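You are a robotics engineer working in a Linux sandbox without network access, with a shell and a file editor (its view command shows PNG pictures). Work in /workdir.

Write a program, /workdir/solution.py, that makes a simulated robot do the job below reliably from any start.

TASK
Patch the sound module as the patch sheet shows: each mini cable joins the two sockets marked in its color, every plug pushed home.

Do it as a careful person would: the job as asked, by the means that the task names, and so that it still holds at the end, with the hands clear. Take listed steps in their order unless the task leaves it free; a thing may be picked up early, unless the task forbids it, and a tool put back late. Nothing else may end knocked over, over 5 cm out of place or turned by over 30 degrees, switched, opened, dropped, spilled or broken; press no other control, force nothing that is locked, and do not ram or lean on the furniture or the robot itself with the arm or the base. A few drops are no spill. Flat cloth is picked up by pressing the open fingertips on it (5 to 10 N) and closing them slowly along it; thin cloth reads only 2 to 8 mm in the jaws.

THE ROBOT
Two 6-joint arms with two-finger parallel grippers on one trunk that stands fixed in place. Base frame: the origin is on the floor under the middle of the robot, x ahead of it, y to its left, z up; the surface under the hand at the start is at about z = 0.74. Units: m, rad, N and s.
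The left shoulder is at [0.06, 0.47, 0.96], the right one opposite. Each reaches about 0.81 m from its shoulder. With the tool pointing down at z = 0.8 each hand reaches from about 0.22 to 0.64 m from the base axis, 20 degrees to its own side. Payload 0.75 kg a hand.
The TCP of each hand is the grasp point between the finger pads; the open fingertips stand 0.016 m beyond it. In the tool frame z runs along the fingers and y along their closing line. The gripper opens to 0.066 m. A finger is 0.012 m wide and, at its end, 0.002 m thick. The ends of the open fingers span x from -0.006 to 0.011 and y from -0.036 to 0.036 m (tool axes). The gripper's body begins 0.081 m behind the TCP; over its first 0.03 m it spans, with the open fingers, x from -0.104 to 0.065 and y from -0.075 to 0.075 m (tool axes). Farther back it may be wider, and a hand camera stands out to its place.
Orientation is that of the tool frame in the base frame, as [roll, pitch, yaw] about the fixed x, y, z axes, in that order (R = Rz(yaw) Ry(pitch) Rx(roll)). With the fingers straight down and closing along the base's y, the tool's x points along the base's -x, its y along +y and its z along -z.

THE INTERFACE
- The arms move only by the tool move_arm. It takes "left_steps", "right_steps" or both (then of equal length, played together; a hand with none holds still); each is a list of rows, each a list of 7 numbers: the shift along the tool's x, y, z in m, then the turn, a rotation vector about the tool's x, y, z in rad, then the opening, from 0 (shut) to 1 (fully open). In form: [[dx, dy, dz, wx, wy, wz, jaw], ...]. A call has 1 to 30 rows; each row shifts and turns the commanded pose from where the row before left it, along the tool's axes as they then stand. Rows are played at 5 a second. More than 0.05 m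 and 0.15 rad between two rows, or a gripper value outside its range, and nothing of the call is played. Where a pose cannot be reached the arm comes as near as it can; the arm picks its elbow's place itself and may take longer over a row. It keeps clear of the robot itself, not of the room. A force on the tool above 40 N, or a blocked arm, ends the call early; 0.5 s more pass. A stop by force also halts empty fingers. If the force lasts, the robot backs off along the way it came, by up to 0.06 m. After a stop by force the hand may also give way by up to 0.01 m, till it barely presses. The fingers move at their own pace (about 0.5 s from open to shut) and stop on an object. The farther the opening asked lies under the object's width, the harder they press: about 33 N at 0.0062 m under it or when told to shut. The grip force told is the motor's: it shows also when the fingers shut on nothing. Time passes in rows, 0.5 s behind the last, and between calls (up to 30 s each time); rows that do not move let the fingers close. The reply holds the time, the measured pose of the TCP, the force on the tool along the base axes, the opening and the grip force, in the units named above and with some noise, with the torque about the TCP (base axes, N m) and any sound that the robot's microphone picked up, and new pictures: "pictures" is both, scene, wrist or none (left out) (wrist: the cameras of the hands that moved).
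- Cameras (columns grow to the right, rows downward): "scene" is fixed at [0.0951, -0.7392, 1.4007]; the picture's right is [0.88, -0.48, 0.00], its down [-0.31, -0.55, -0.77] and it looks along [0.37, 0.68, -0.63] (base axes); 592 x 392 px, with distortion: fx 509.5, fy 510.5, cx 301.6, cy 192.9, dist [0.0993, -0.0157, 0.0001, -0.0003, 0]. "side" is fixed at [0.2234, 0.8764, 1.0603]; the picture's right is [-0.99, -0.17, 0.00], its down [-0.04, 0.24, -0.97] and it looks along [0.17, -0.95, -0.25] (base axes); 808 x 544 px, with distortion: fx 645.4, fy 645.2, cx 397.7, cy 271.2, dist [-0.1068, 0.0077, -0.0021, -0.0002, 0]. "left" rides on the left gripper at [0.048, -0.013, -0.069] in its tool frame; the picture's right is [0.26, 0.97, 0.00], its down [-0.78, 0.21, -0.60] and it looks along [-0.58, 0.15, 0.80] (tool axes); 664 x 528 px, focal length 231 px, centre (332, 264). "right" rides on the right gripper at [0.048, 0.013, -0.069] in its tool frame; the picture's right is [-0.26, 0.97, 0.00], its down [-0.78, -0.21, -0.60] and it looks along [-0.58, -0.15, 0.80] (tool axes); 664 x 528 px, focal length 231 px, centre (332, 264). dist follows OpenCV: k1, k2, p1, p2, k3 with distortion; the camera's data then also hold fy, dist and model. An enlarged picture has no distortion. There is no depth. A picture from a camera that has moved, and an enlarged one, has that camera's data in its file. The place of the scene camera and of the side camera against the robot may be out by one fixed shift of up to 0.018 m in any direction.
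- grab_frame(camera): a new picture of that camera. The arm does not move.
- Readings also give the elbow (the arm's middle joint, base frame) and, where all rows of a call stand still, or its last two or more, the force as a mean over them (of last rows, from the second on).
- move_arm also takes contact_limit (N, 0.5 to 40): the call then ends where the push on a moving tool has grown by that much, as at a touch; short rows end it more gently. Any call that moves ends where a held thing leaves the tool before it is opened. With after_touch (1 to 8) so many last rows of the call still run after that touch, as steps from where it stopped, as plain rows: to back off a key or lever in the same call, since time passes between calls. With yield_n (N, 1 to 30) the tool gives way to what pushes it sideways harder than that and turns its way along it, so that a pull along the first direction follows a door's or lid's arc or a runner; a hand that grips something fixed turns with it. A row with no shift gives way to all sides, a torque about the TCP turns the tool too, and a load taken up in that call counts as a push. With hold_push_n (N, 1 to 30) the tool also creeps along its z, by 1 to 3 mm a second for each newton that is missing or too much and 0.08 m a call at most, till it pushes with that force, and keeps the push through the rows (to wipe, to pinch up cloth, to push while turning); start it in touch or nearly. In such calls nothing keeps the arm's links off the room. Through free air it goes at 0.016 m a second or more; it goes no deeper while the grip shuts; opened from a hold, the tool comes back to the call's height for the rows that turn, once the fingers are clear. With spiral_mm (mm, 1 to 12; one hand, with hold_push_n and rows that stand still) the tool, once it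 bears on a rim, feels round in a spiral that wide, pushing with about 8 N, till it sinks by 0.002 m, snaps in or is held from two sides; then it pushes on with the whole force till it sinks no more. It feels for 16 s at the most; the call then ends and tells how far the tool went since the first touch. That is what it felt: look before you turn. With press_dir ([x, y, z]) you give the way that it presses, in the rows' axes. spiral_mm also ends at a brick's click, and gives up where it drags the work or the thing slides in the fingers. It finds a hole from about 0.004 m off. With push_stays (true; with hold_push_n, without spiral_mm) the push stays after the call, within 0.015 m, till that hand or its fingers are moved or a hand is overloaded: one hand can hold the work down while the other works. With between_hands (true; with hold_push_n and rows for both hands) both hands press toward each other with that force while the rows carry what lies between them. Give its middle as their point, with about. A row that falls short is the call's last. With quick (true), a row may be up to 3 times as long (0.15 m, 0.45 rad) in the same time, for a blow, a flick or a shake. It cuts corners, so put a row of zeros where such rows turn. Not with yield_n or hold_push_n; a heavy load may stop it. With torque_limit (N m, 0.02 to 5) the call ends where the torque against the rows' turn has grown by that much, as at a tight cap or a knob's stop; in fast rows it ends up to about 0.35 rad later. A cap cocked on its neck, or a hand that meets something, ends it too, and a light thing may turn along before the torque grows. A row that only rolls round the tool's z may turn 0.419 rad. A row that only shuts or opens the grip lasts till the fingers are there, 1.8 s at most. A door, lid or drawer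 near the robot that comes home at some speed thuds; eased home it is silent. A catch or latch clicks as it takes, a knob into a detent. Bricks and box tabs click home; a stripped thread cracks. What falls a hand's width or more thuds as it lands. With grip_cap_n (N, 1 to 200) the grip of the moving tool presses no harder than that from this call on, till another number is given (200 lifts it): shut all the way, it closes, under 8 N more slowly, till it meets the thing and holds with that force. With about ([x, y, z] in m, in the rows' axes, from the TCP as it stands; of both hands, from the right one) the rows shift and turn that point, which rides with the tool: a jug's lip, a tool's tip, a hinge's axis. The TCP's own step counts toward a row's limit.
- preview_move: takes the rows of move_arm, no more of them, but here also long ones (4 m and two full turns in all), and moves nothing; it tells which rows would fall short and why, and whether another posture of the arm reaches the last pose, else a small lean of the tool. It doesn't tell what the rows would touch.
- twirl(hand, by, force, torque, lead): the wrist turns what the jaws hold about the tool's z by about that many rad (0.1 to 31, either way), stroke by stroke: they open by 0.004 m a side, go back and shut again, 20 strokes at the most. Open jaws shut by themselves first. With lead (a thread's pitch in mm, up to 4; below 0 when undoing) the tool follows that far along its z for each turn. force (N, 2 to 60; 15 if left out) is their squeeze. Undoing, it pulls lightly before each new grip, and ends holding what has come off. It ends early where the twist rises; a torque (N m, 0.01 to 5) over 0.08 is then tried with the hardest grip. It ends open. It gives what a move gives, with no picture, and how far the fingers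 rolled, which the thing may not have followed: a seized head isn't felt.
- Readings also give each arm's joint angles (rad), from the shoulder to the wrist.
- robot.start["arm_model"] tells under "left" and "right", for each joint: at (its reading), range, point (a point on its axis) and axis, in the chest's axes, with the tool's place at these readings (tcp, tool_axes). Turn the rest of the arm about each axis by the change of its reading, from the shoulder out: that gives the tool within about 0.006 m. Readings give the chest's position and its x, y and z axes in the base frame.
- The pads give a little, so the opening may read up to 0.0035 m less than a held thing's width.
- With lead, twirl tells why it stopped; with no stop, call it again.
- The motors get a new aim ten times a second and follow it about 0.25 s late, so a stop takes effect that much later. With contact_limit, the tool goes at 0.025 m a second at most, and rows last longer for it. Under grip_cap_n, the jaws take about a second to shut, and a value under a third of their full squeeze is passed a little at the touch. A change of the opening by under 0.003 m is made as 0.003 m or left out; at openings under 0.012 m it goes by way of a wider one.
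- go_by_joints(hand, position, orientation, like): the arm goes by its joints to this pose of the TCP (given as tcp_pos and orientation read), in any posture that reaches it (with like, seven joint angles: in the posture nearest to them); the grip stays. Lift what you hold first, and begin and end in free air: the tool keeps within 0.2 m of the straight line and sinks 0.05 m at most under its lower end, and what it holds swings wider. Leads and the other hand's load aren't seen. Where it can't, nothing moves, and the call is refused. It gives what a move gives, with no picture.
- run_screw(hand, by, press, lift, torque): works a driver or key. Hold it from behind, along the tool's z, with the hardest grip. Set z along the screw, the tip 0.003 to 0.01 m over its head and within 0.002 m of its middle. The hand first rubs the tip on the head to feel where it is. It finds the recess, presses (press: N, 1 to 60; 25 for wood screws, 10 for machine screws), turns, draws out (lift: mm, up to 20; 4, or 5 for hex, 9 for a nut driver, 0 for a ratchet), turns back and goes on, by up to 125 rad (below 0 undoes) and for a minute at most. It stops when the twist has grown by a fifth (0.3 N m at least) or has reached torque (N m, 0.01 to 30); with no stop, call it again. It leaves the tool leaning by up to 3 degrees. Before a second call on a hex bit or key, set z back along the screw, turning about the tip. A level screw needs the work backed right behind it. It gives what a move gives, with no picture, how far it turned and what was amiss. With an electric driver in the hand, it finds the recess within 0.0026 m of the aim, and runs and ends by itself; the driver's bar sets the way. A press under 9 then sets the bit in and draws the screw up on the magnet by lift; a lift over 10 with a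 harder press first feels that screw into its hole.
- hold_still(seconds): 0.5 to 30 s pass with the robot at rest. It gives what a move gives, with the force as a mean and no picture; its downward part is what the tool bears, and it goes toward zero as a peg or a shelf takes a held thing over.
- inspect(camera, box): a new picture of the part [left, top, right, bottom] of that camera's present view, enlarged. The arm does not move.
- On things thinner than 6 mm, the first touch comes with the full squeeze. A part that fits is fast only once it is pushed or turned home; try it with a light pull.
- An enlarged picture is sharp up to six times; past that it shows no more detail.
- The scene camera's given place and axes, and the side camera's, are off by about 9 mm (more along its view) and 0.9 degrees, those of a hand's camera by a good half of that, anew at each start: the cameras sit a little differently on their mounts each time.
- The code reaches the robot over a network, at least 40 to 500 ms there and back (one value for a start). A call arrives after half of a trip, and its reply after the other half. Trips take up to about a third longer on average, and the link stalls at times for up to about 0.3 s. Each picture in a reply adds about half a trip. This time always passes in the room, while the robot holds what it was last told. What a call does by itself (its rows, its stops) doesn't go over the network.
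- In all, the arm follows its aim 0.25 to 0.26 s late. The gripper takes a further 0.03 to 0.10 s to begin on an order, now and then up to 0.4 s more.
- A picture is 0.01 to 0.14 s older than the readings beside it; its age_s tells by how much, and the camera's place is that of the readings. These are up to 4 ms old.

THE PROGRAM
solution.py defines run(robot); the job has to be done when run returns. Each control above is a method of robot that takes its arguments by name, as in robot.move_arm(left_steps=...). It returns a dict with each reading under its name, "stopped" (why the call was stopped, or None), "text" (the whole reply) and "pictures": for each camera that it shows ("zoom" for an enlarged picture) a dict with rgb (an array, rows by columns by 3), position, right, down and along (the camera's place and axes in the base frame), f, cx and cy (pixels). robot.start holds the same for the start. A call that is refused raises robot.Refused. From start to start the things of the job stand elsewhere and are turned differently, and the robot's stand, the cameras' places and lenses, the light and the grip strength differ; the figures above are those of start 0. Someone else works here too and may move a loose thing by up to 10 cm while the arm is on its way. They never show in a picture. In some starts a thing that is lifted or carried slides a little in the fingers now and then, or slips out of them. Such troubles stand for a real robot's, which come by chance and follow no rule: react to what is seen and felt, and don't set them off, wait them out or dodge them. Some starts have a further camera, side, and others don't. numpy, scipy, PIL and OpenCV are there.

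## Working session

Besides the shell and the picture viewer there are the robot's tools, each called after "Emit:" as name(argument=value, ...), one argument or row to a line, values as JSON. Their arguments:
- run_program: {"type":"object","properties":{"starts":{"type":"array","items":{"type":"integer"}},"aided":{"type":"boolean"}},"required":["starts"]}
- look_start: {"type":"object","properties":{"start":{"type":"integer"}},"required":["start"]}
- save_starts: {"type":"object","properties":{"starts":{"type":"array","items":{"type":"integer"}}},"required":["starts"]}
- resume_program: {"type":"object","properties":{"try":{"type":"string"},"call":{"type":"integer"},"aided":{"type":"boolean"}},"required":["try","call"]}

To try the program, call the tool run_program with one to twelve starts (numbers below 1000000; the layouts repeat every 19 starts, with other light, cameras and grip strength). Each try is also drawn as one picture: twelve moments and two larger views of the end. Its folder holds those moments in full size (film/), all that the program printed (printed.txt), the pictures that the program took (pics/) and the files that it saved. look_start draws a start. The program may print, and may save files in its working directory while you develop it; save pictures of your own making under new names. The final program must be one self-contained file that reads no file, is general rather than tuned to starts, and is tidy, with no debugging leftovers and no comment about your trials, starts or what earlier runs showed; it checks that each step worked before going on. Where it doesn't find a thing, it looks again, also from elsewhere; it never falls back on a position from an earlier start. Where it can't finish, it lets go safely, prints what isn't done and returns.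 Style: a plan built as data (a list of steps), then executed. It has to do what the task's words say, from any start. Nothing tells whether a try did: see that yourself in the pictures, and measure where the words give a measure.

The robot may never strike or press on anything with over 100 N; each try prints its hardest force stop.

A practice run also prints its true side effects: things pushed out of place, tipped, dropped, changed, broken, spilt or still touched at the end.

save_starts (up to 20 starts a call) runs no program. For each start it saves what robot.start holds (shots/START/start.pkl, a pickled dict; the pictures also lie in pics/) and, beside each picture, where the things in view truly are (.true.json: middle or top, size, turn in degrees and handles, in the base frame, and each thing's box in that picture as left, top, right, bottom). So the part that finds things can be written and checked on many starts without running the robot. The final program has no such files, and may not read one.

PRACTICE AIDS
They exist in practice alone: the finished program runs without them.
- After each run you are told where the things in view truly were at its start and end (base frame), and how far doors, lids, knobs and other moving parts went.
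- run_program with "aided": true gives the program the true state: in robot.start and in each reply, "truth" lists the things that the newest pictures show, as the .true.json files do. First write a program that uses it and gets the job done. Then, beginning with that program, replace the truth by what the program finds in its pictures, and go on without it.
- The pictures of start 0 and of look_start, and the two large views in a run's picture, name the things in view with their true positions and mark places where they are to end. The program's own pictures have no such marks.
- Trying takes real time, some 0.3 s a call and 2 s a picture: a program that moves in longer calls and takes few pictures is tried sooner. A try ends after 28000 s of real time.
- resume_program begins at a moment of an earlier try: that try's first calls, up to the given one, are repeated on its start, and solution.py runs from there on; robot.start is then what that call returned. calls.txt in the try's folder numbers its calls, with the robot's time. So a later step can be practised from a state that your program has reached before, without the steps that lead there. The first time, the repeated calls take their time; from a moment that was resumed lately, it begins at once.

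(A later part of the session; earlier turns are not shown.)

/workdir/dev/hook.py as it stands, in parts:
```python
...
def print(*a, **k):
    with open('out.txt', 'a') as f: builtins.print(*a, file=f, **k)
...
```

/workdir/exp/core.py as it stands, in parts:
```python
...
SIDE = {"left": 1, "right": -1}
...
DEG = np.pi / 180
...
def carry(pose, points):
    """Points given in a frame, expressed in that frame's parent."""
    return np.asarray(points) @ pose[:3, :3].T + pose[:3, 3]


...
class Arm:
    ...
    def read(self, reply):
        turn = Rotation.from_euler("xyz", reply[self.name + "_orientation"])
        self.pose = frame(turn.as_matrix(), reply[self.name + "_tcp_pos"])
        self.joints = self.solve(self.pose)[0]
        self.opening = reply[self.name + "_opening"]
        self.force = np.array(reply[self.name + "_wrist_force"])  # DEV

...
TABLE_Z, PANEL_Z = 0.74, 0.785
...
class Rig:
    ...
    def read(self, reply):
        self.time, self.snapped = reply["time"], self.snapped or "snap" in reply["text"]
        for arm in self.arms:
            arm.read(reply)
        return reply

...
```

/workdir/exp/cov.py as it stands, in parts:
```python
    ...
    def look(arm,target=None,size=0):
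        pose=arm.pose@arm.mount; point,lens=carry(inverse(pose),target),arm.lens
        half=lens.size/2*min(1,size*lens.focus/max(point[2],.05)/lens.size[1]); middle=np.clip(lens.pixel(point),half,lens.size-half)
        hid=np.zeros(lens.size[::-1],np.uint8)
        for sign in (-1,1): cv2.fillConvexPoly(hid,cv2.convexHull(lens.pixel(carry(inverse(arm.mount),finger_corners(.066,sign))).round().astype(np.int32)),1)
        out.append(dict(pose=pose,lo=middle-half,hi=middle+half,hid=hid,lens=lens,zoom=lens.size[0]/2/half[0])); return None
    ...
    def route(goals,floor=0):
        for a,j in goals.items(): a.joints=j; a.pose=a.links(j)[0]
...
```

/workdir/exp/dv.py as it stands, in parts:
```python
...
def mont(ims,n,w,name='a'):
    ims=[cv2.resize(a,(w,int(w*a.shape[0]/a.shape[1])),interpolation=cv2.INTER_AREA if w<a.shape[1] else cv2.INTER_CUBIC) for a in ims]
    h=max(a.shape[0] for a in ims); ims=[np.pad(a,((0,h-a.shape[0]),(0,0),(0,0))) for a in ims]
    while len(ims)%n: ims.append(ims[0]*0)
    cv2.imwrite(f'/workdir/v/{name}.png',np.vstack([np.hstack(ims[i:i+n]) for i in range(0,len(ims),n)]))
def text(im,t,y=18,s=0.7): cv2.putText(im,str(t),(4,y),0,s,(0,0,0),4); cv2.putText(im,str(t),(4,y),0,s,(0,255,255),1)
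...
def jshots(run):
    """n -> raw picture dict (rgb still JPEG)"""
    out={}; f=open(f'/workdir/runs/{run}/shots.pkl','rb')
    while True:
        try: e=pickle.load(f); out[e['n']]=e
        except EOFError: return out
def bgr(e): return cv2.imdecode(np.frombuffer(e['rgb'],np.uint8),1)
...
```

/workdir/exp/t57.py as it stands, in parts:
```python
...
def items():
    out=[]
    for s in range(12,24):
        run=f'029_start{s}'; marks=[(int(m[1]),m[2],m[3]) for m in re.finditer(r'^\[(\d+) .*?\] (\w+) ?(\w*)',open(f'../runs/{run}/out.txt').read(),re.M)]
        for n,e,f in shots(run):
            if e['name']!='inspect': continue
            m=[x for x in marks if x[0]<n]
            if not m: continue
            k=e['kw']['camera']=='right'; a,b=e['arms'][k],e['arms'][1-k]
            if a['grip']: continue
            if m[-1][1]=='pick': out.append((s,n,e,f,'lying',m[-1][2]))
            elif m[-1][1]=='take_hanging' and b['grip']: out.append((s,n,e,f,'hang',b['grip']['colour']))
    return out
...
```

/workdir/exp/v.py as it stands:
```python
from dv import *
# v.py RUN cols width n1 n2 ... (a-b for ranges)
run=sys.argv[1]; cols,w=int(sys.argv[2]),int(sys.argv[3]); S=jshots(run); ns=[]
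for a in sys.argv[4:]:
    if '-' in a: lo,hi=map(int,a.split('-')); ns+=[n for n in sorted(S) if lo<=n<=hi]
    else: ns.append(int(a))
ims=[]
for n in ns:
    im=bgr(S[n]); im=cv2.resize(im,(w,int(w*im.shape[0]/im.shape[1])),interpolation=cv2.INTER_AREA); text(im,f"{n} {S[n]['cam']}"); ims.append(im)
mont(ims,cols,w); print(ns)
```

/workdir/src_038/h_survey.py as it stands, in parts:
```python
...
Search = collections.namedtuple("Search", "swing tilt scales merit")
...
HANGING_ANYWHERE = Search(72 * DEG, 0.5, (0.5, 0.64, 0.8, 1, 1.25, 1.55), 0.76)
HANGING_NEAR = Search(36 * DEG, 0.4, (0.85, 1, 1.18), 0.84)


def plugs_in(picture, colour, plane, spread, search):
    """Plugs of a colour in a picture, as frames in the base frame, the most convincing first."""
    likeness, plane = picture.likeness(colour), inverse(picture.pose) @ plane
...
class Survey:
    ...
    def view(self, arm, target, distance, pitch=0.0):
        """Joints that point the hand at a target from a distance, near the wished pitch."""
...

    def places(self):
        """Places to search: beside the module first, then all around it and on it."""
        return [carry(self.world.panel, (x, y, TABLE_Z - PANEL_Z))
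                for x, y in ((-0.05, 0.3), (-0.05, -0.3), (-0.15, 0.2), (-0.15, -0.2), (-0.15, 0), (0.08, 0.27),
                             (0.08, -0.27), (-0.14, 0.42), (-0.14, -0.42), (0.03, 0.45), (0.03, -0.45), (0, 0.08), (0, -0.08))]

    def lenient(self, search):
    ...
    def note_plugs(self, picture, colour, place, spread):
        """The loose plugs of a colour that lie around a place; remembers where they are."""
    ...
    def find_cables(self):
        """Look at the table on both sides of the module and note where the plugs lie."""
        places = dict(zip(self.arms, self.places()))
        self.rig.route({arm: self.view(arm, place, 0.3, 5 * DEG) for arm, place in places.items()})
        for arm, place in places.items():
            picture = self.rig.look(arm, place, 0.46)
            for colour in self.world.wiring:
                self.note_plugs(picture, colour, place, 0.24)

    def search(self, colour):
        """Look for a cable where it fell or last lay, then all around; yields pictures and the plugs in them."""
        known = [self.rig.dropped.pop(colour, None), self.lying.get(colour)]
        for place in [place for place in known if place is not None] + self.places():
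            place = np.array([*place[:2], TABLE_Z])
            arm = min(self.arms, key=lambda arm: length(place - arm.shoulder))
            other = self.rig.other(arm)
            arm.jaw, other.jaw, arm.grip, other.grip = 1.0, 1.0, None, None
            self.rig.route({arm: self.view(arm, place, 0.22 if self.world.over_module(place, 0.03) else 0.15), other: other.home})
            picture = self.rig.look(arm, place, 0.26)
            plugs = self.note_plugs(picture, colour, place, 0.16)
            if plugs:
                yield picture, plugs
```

View /workdir/v/a.png

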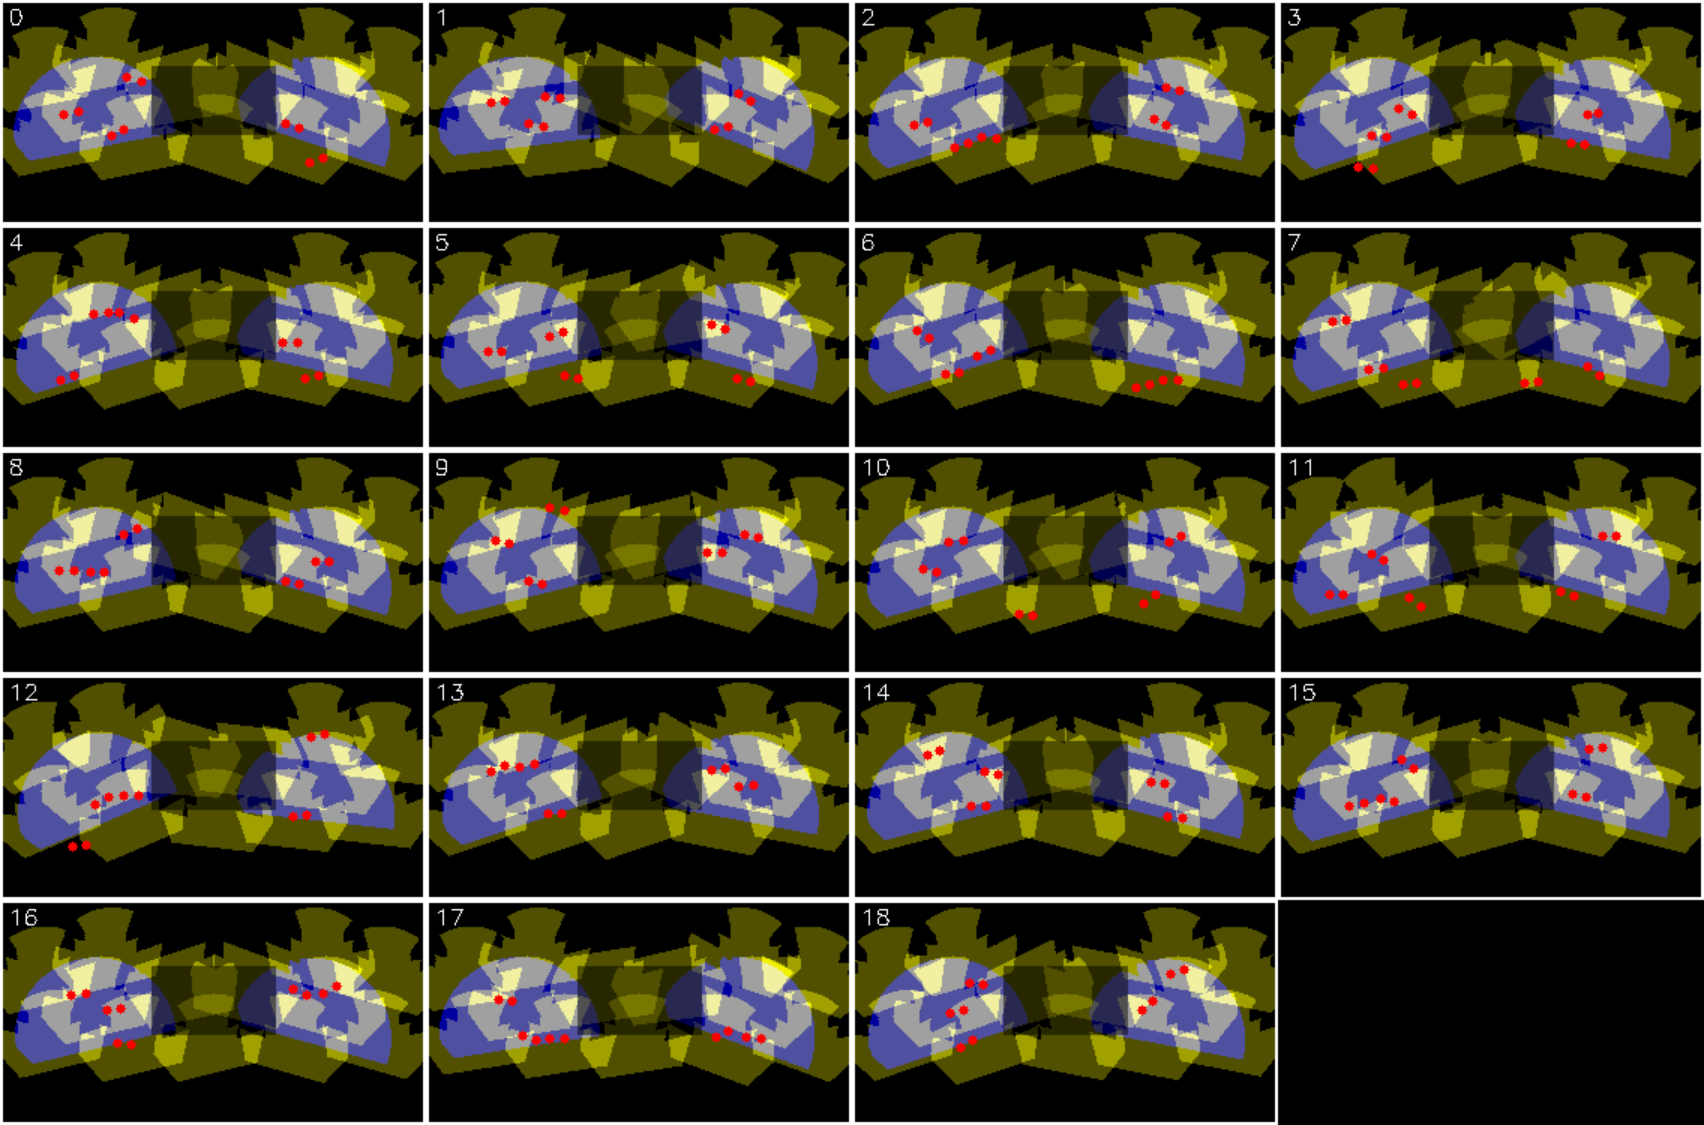

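```bash
cd /workdir; python3 - <<'E'
def sub(f,a,b):
    s=open(f).read(); assert s.count(a)==1,(f,a,s.count(a)); open(f,'w').write(s.replace(a,b))
sub('src/h_survey.py','''    def places(self):
        """Places to search: beside the module first, then all around it and on it."""
        return [carry(self.world.panel, (x, y, TABLE_Z - PANEL_Z))
                for x, y in ((-0.05, 0.3), (-0.05, -0.3), (-0.15, 0.2), (-0.15, -0.2), (-0.15, 0), (0.08, 0.27),
                             (0.08, -0.27), (-0.14, 0.42), (-0.14, -0.42), (0.03, 0.45), (0.03, -0.45), (0, 0.08), (0, -0.08))]
''','''    def beside(self, x, y):
        """Two places on the table, to the left and to the right of the module's middle, and not too near the robot."""
        places = carry(self.world.panel, [(x, side * y, TABLE_Z - PANEL_Z) for side in SIDE.values()])
        return list(places.clip((0.27, -1, 0)))
''')
sub('src/h_survey.py','''        places = dict(zip(self.arms, self.places()))
        self.rig.route({arm: self.view(arm, place, 0.3, 5 * DEG) for arm, place in places.items()})
        for arm, place in places.items():
            picture = self.rig.look(arm, place, 0.46)
            for colour in self.world.wiring:
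                self.note_plugs(picture, colour, place, 0.24)
''','''        for x in (-0.05, -0.17):
            missing = [colour for colour in self.world.wiring if colour not in self.lying]
            if not missing:
                return
            places = dict(zip(self.arms, self.beside(x, 0.3)))
            self.rig.route({arm: self.view(arm, place, 0.3, 5 * DEG) for arm, place in places.items()})
            for arm, place in places.items():
                picture = self.rig.look(arm, place, 0.46)
                for colour in missing:
                    self.note_plugs(picture, colour, place, 0.24)
''')
sub('src/h_survey.py','''        for place in [place for place in known if place is not None] + self.places():
''','''        for place in [place for place in known if place is not None] + [place for spot in SPOTS for place in self.beside(*spot)]:
''')
sub('src/h_survey.py','''HANGING_NEAR = Search(36 * DEG, 0.4, (0.85, 1, 1.18), 0.84)
''','''HANGING_NEAR = Search(36 * DEG, 0.4, (0.85, 1, 1.18), 0.84)
# Where a loose cable is looked for, in the panel's frame and on both sides: beside the module first, then around it and on it.
SPOTS = [(-0.05, 0.3), (-0.15, 0.2), (-0.15, 0.04), (0.08, 0.27), (-0.14, 0.42), (-0.22, 0.31), (0.03, 0.45), (0, 0.08),
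         (0, 0.2), (-0.24, 0.11)]
''')
s=open('exp/cov.py').read()
s=s.replace("V[:2]","V[:4]").replace("V[2:]","V[4:]")
open('exp/cov.py','w').write(s)
E
grep -n "places()" src/*.py; python3 build.py; cd exp; python3 cov.py
```

```text
0 y13 g13 r13 p12 b12
1 y13 g15 r14 p14 b14
2 y13 g14 r13 p13 b14
3 y12 g13 r13 p14 b11
4 y12 g14 r13 p13 b13
5 y13 g14 r12 p13 b14
6 y12 g11 r12 p13 b13
7 y13 g12 r12 p13 b13
8 y13 g13 r14 p15 b14
9 y16 g04 r14 p13 b16
10 y12 g14 r13 p12 b13
11 y12 g12 r15 p15 b14
12 y11 g13 r13 p15 b11
13 y15 g11 r14 p13 b13
14 y13 g14 r13 p11 b13
15 y14 g14 r13 p16 b14
16 y14 g12 r13 p14 b13
17 y15 g13 r14 p13 b12
18 y11 g13 r14 p13 b14
```

View /workdir/v/a.png

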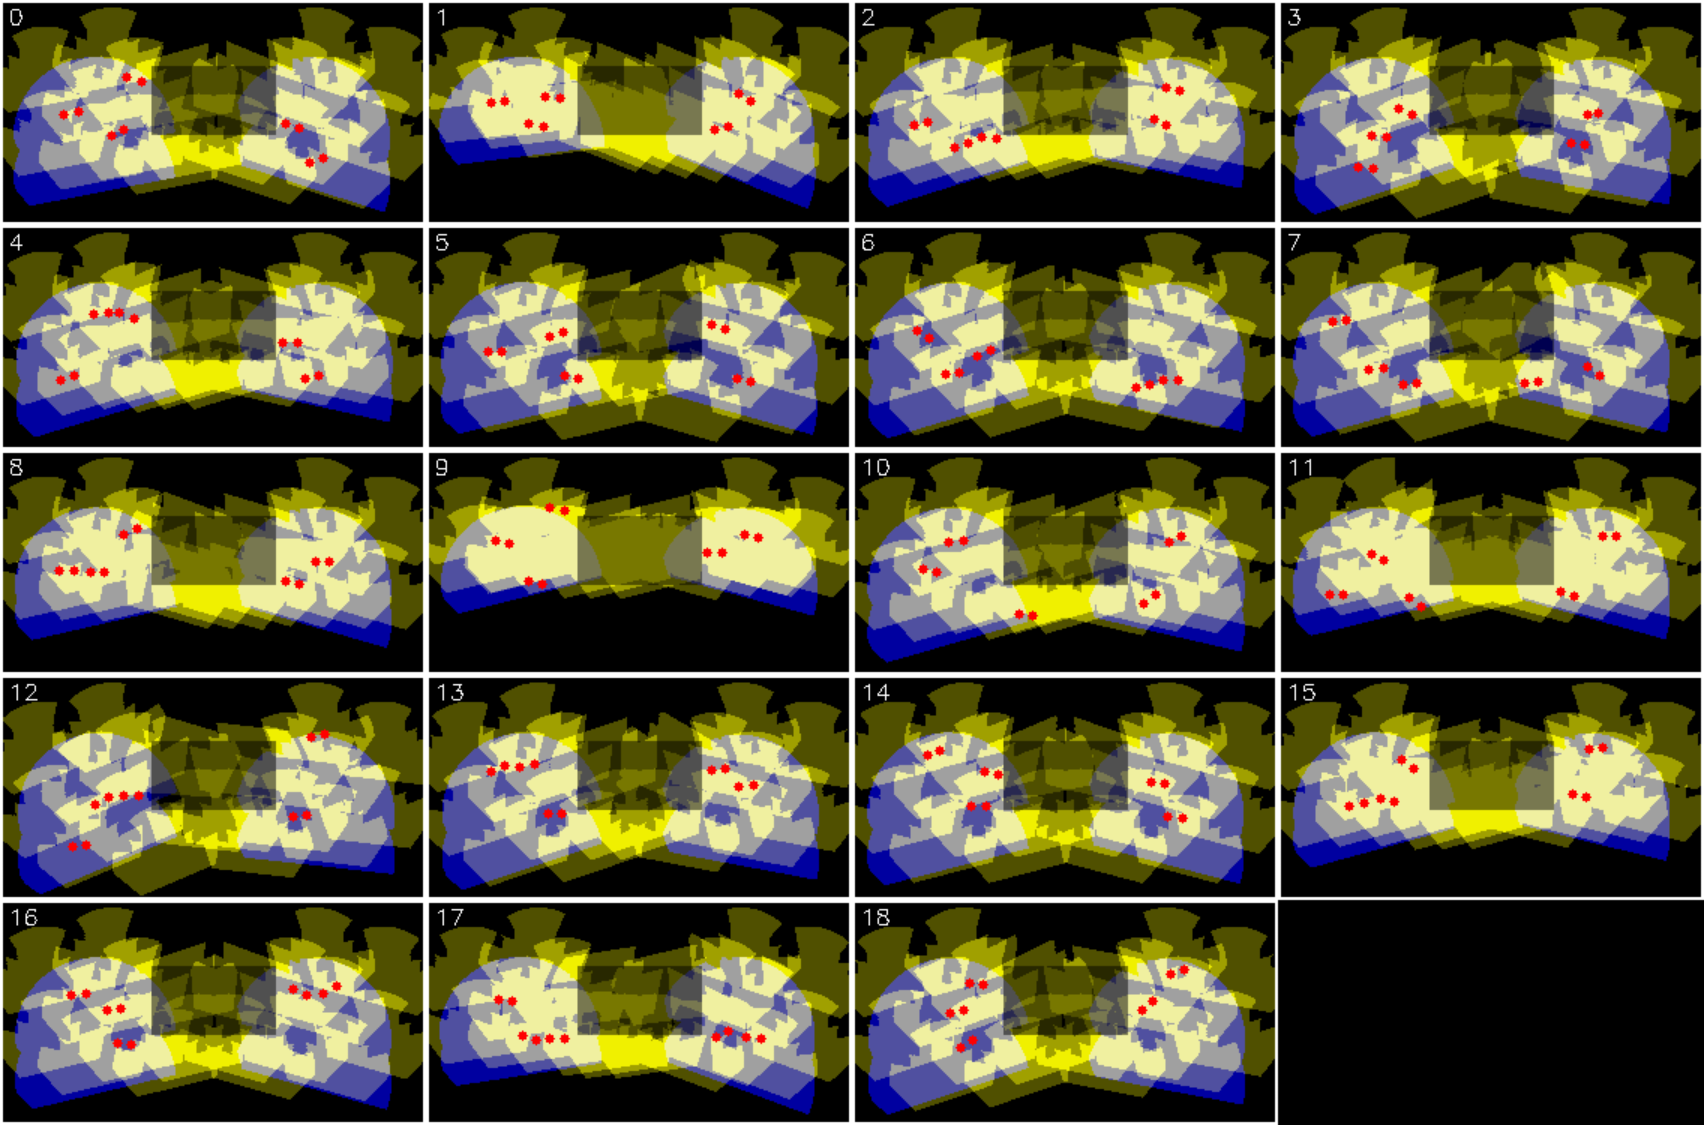

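```bash
cd /workdir/exp; python3 v.py 038_start3003 3 560 171-183 268-276 | tail -1
```

```text
[172, 177, 179, 181, 183, 270, 272, 274, 276]
```

View /workdir/v/a.png

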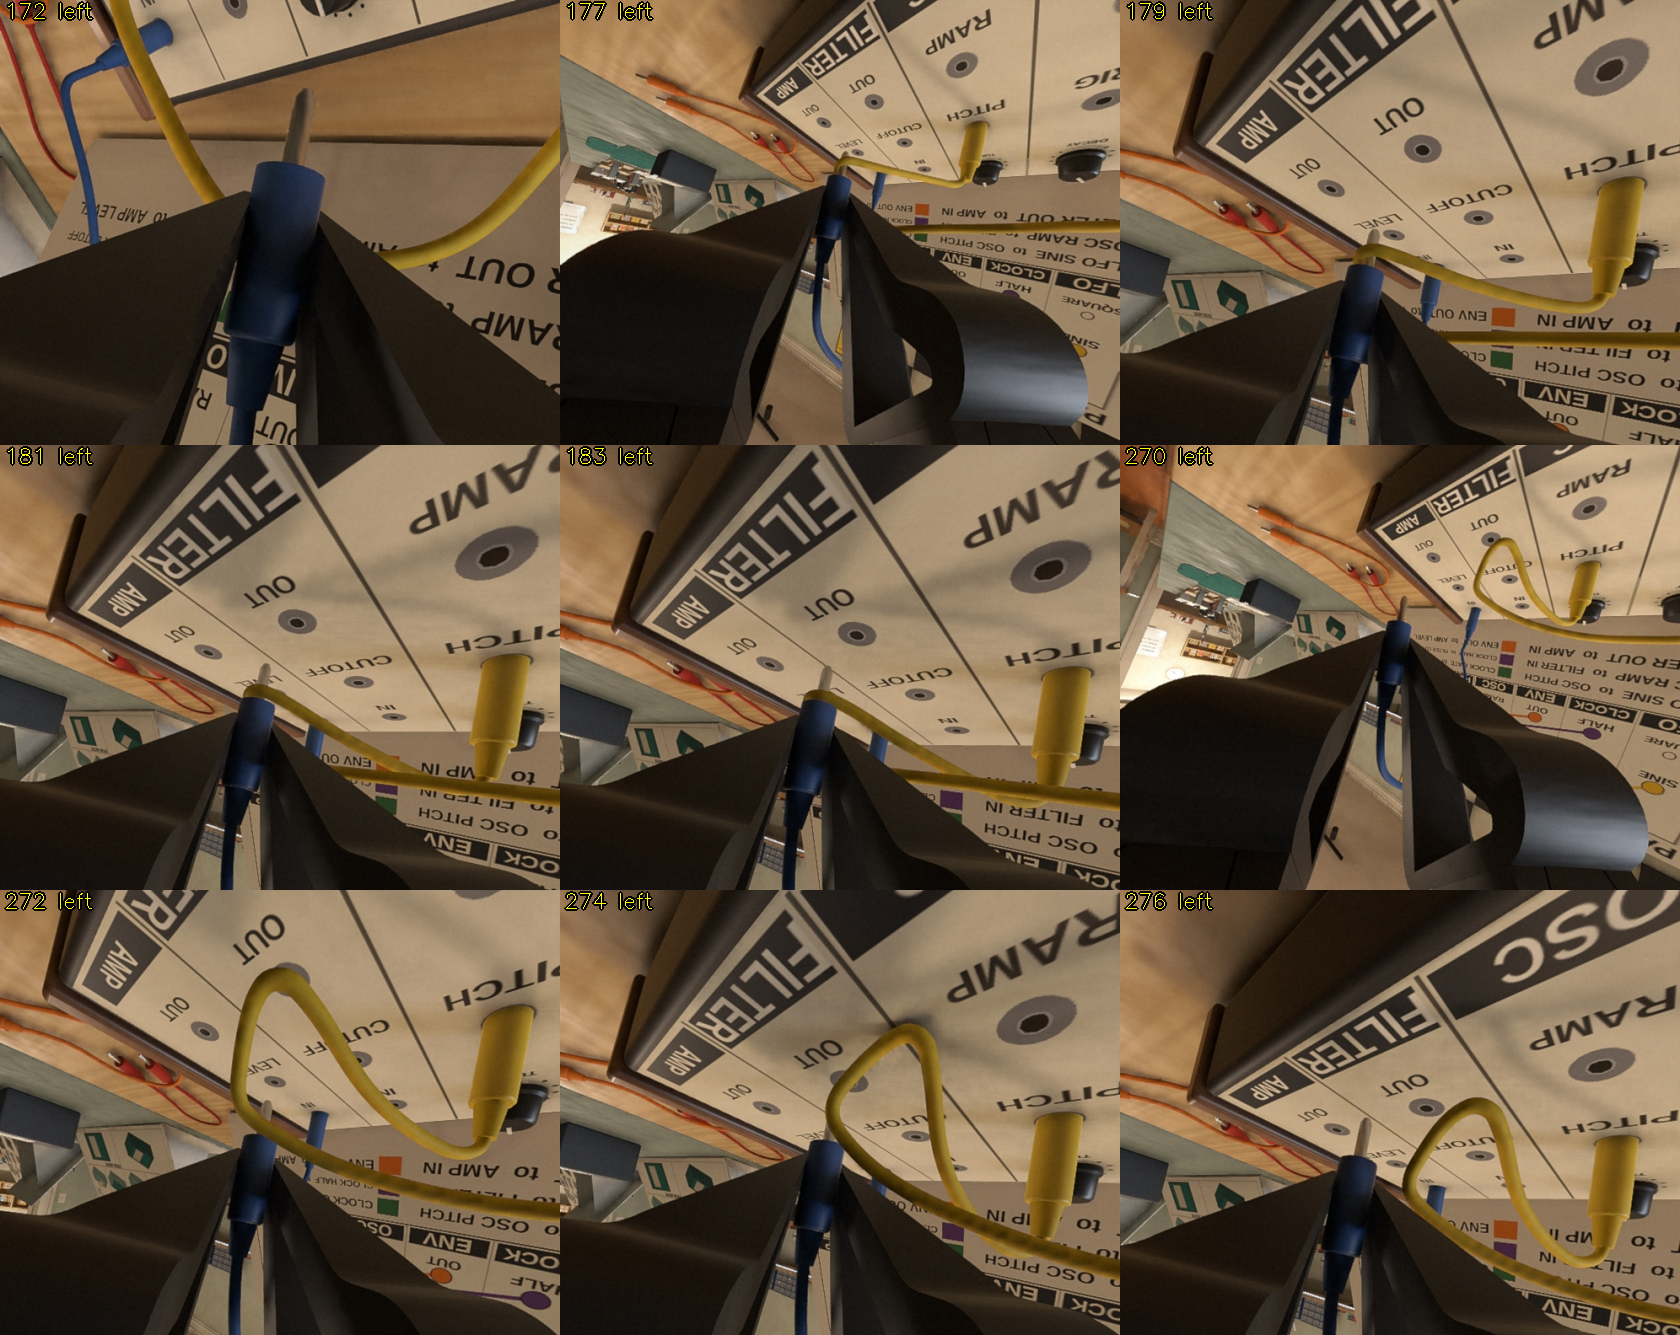

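```bash
cd /workdir; python3 - <<'E'
import re,glob,numpy as np,collections
R=collections.defaultdict(list)
for f in sorted(glob.glob('runs/03[2-8]_start*/out.txt')):
    L=open(f).read().split('\n'); cur=None
    for l in L:
        if l.startswith('['):
            cur=l[l.index(']')+2:] if ' enter ' in l else None; k=0; F=[]
        elif cur and l.strip().startswith('pin'):
            v=np.array(re.findall(r'\[([^\]]*)\]',l)[-1].split(),float); F.append(np.hypot(*v[:2])); k+=1
            if k==2: R[cur[6:cur.rindex(',')]].append((max(F),f.split('/')[1]))
for k,v in sorted(R.items()):
    print(k,len(v),'median',np.median([a for a,_ in v]).round(1),[(round(a),b) for a,b in v if a>12])
E
grep -E "blocked" runs/03[2-8]_start*/out.txt | grep -v STOPPED | cut -c1-90 | uniq -c | grep -v start77
```

```text
('left', (0, 1) 38 median 4.4 []
('left', (0, 2) 36 median 5.4 []
('left', (0, 3) 38 median 5.4 []
('left', (0, 4) 43 median 7.0 [(29, '033_start56'), (21, '033_start56'), (26, '033_start58'), (30, '034_start65'), (12, '034_start69'), (24, '038_start3003')]
('left', (1, 0) 44 median 4.1 []
('left', (1, 1) 42 median 4.5 []
('left', (1, 3) 1 median 4.9 []
('right', (0, 3) 1 median 4.3 []
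('right', (0, 4) 1 median 5.0 []
('right', (1, 2) 44 median 6.5 []
('right', (1, 3) 44 median 5.6 []
('right', (1, 4) 39 median 4.9 []
('right', (1, 5) 37 median 4.7 []
('right', (2, 4) 39 median 5.4 []
('right', (2, 5) 42 median 4.9 []
      1 runs/033_start49/out.txt:yellow: a move ended early (stopped in row 22 (left hand): the ar
      1 runs/035_start2002/out.txt:shove a move ended early (stopped in row 12 (left hand): the ar
```

```bash
cd /workdir/exp; cat > hk.py <<'E'
from dv import *
import re
ims=[]
for run in sys.argv[1:]:
    L=open(f'/workdir/runs/{run}/out.txt').read().split('\n')
    n=[int(l[1:].split()[0]) for l in L if l.startswith('[') and "enter ('left', (0, 4)" in l][0]
    S=jshots(run); ns=[k for k in sorted(S) if k>=n and S[k]['cam']=='left']
    for k in (ns[0],ns[2]):
        im=bgr(S[k]); im=cv2.resize(im,(470,int(470*im.shape[0]/im.shape[1]))); text(im,f'{run[4:]} {k}'); ims.append(im)
mont(ims,4,470)
E
python3 hk.py 033_start56 033_start58 034_start65 034_start69 033_start50 034_start60 2>&1 | tail -1 ; python3 hk.py 033_start56 033_start58 034_start65 034_start69 033_start50 033_start60
```

```text
FileNotFoundError: [Errno 2] No such file or directory: '/workdir/runs/033_start56/shots.pkl'Traceback (most recent call last):
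  File "/workdir/exp/hk.py", line 7, in <module>
    S=jshots(run); ns=[k for k in sorted(S) if k>=n and S[k]['cam']=='left']
  File "/workdir/exp/dv.py", line 40, in jshots
    out={}; f=open(f'/workdir/runs/{run}/shots.pkl','rb')
              ~~~~^^^^^^^^^^^^^^^^^^^^^^^^^^^^^^^^^^^^^^^
FileNotFoundError: [Errno 2] No such file or directory: '/workdir/runs/033_start56/shots.pkl'
```

View /workdir/v/a.png

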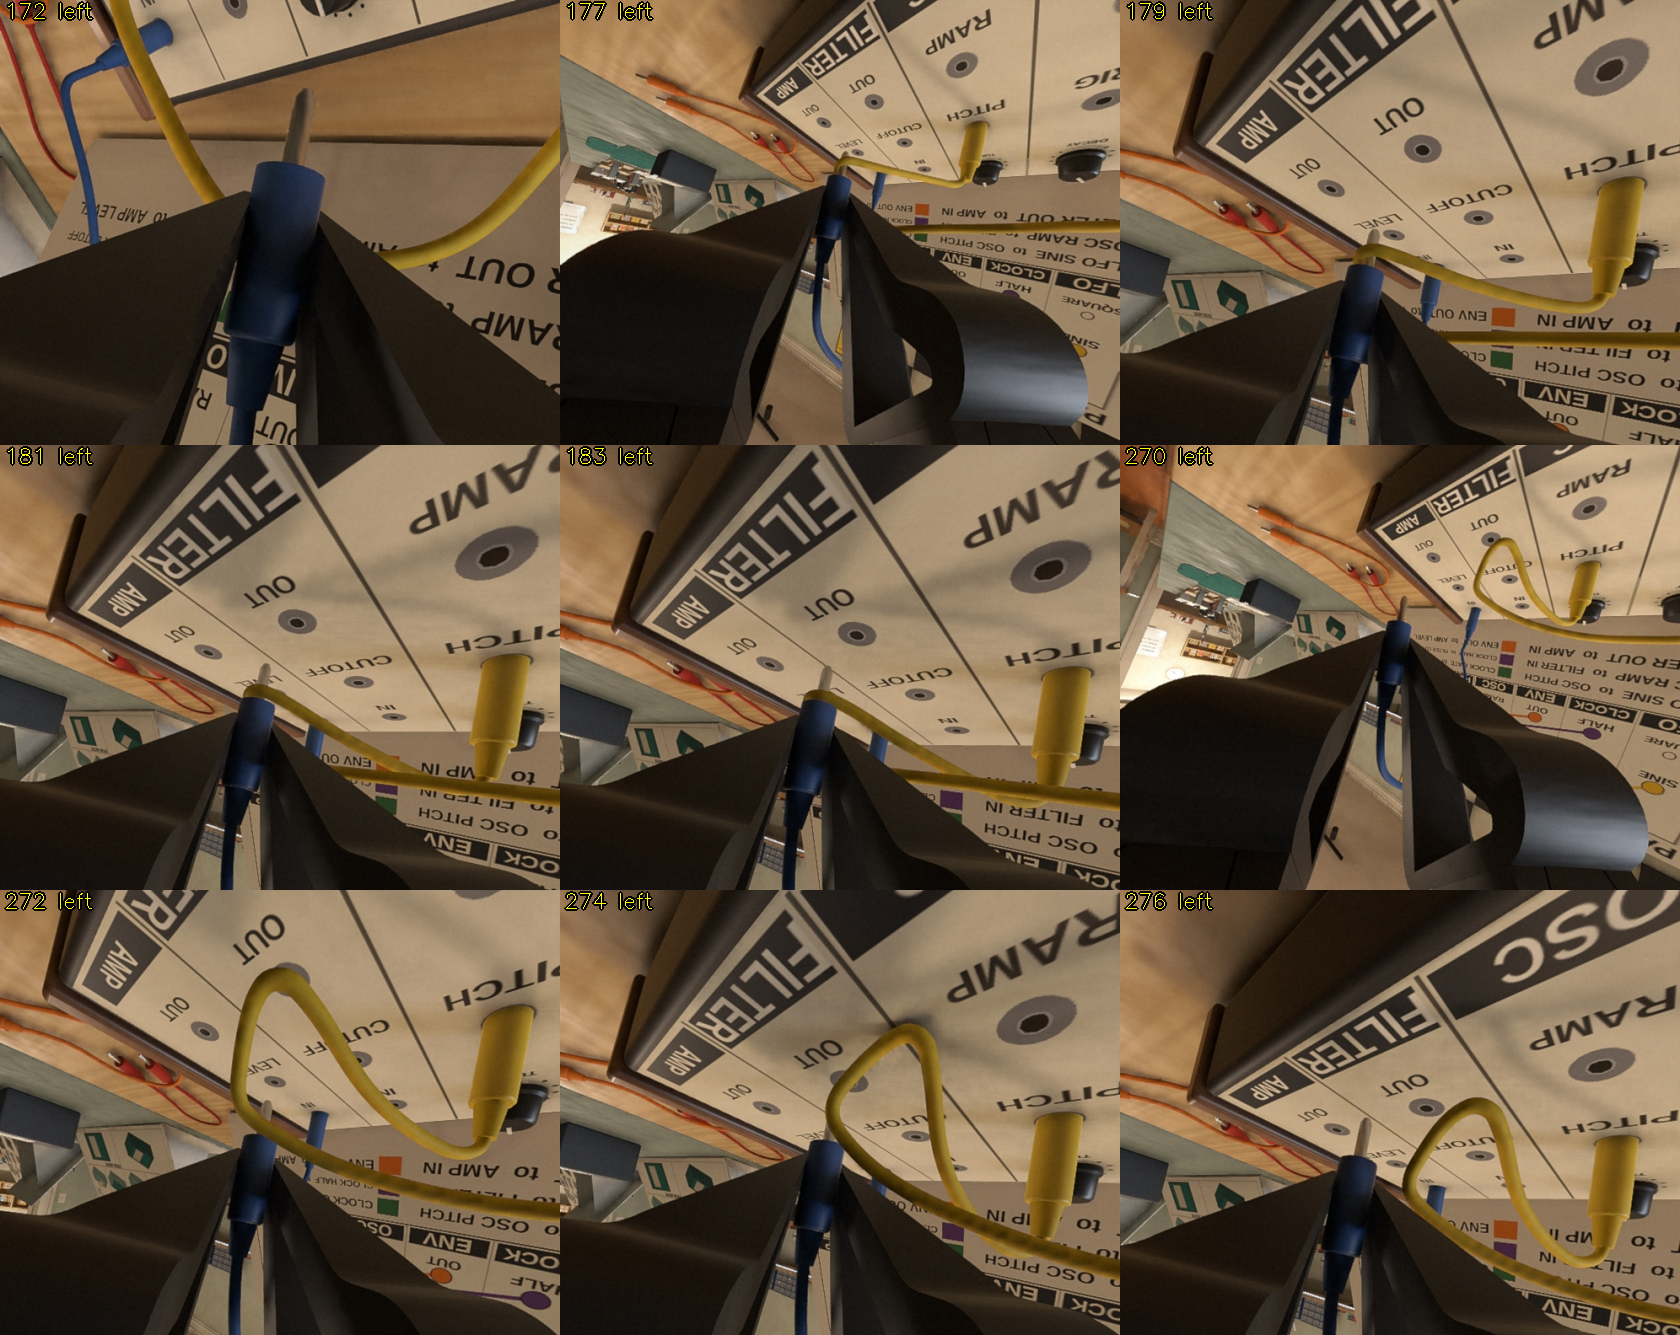

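```bash
cd /workdir/exp; ls ../runs/*/shots.pkl | tr '\n' ' ' | sed 's#../runs/##g; s#/shots.pkl##g'; df -h /workdir | tail -1; python3 hk.py $(ls ../runs/034_start6[59]/shots.pkl ../runs/037_start{72,73,74,75,76,78,79,80,82,83}/shots.pkl 2>/dev/null | cut -d/ -f3)
```

```text
034_start59 034_start61 034_start62 034_start63 034_start64 034_start65 034_start66 034_start67 034_start68 034_start69 034_start70 034_start71 035_start2000 035_start2001 035_start2002 035_start2003 035_start2004 035_start2005 035_start2006 035_start2007 036_start2109 036_start2114 036_start2118 036_start2122 036_start2123 036_start2129 036_start2131 036_start2132 037_start72 037_start73 037_start74 037_start75 037_start76 037_start77 037_start78 037_start79 037_start80 037_start81 037_start82 037_start83 038_start3003 038_start3010 038_start3014 038_start3022 038_start4014 038_start4016 /dev/vda        252G  7.0G   75G   9% /
```

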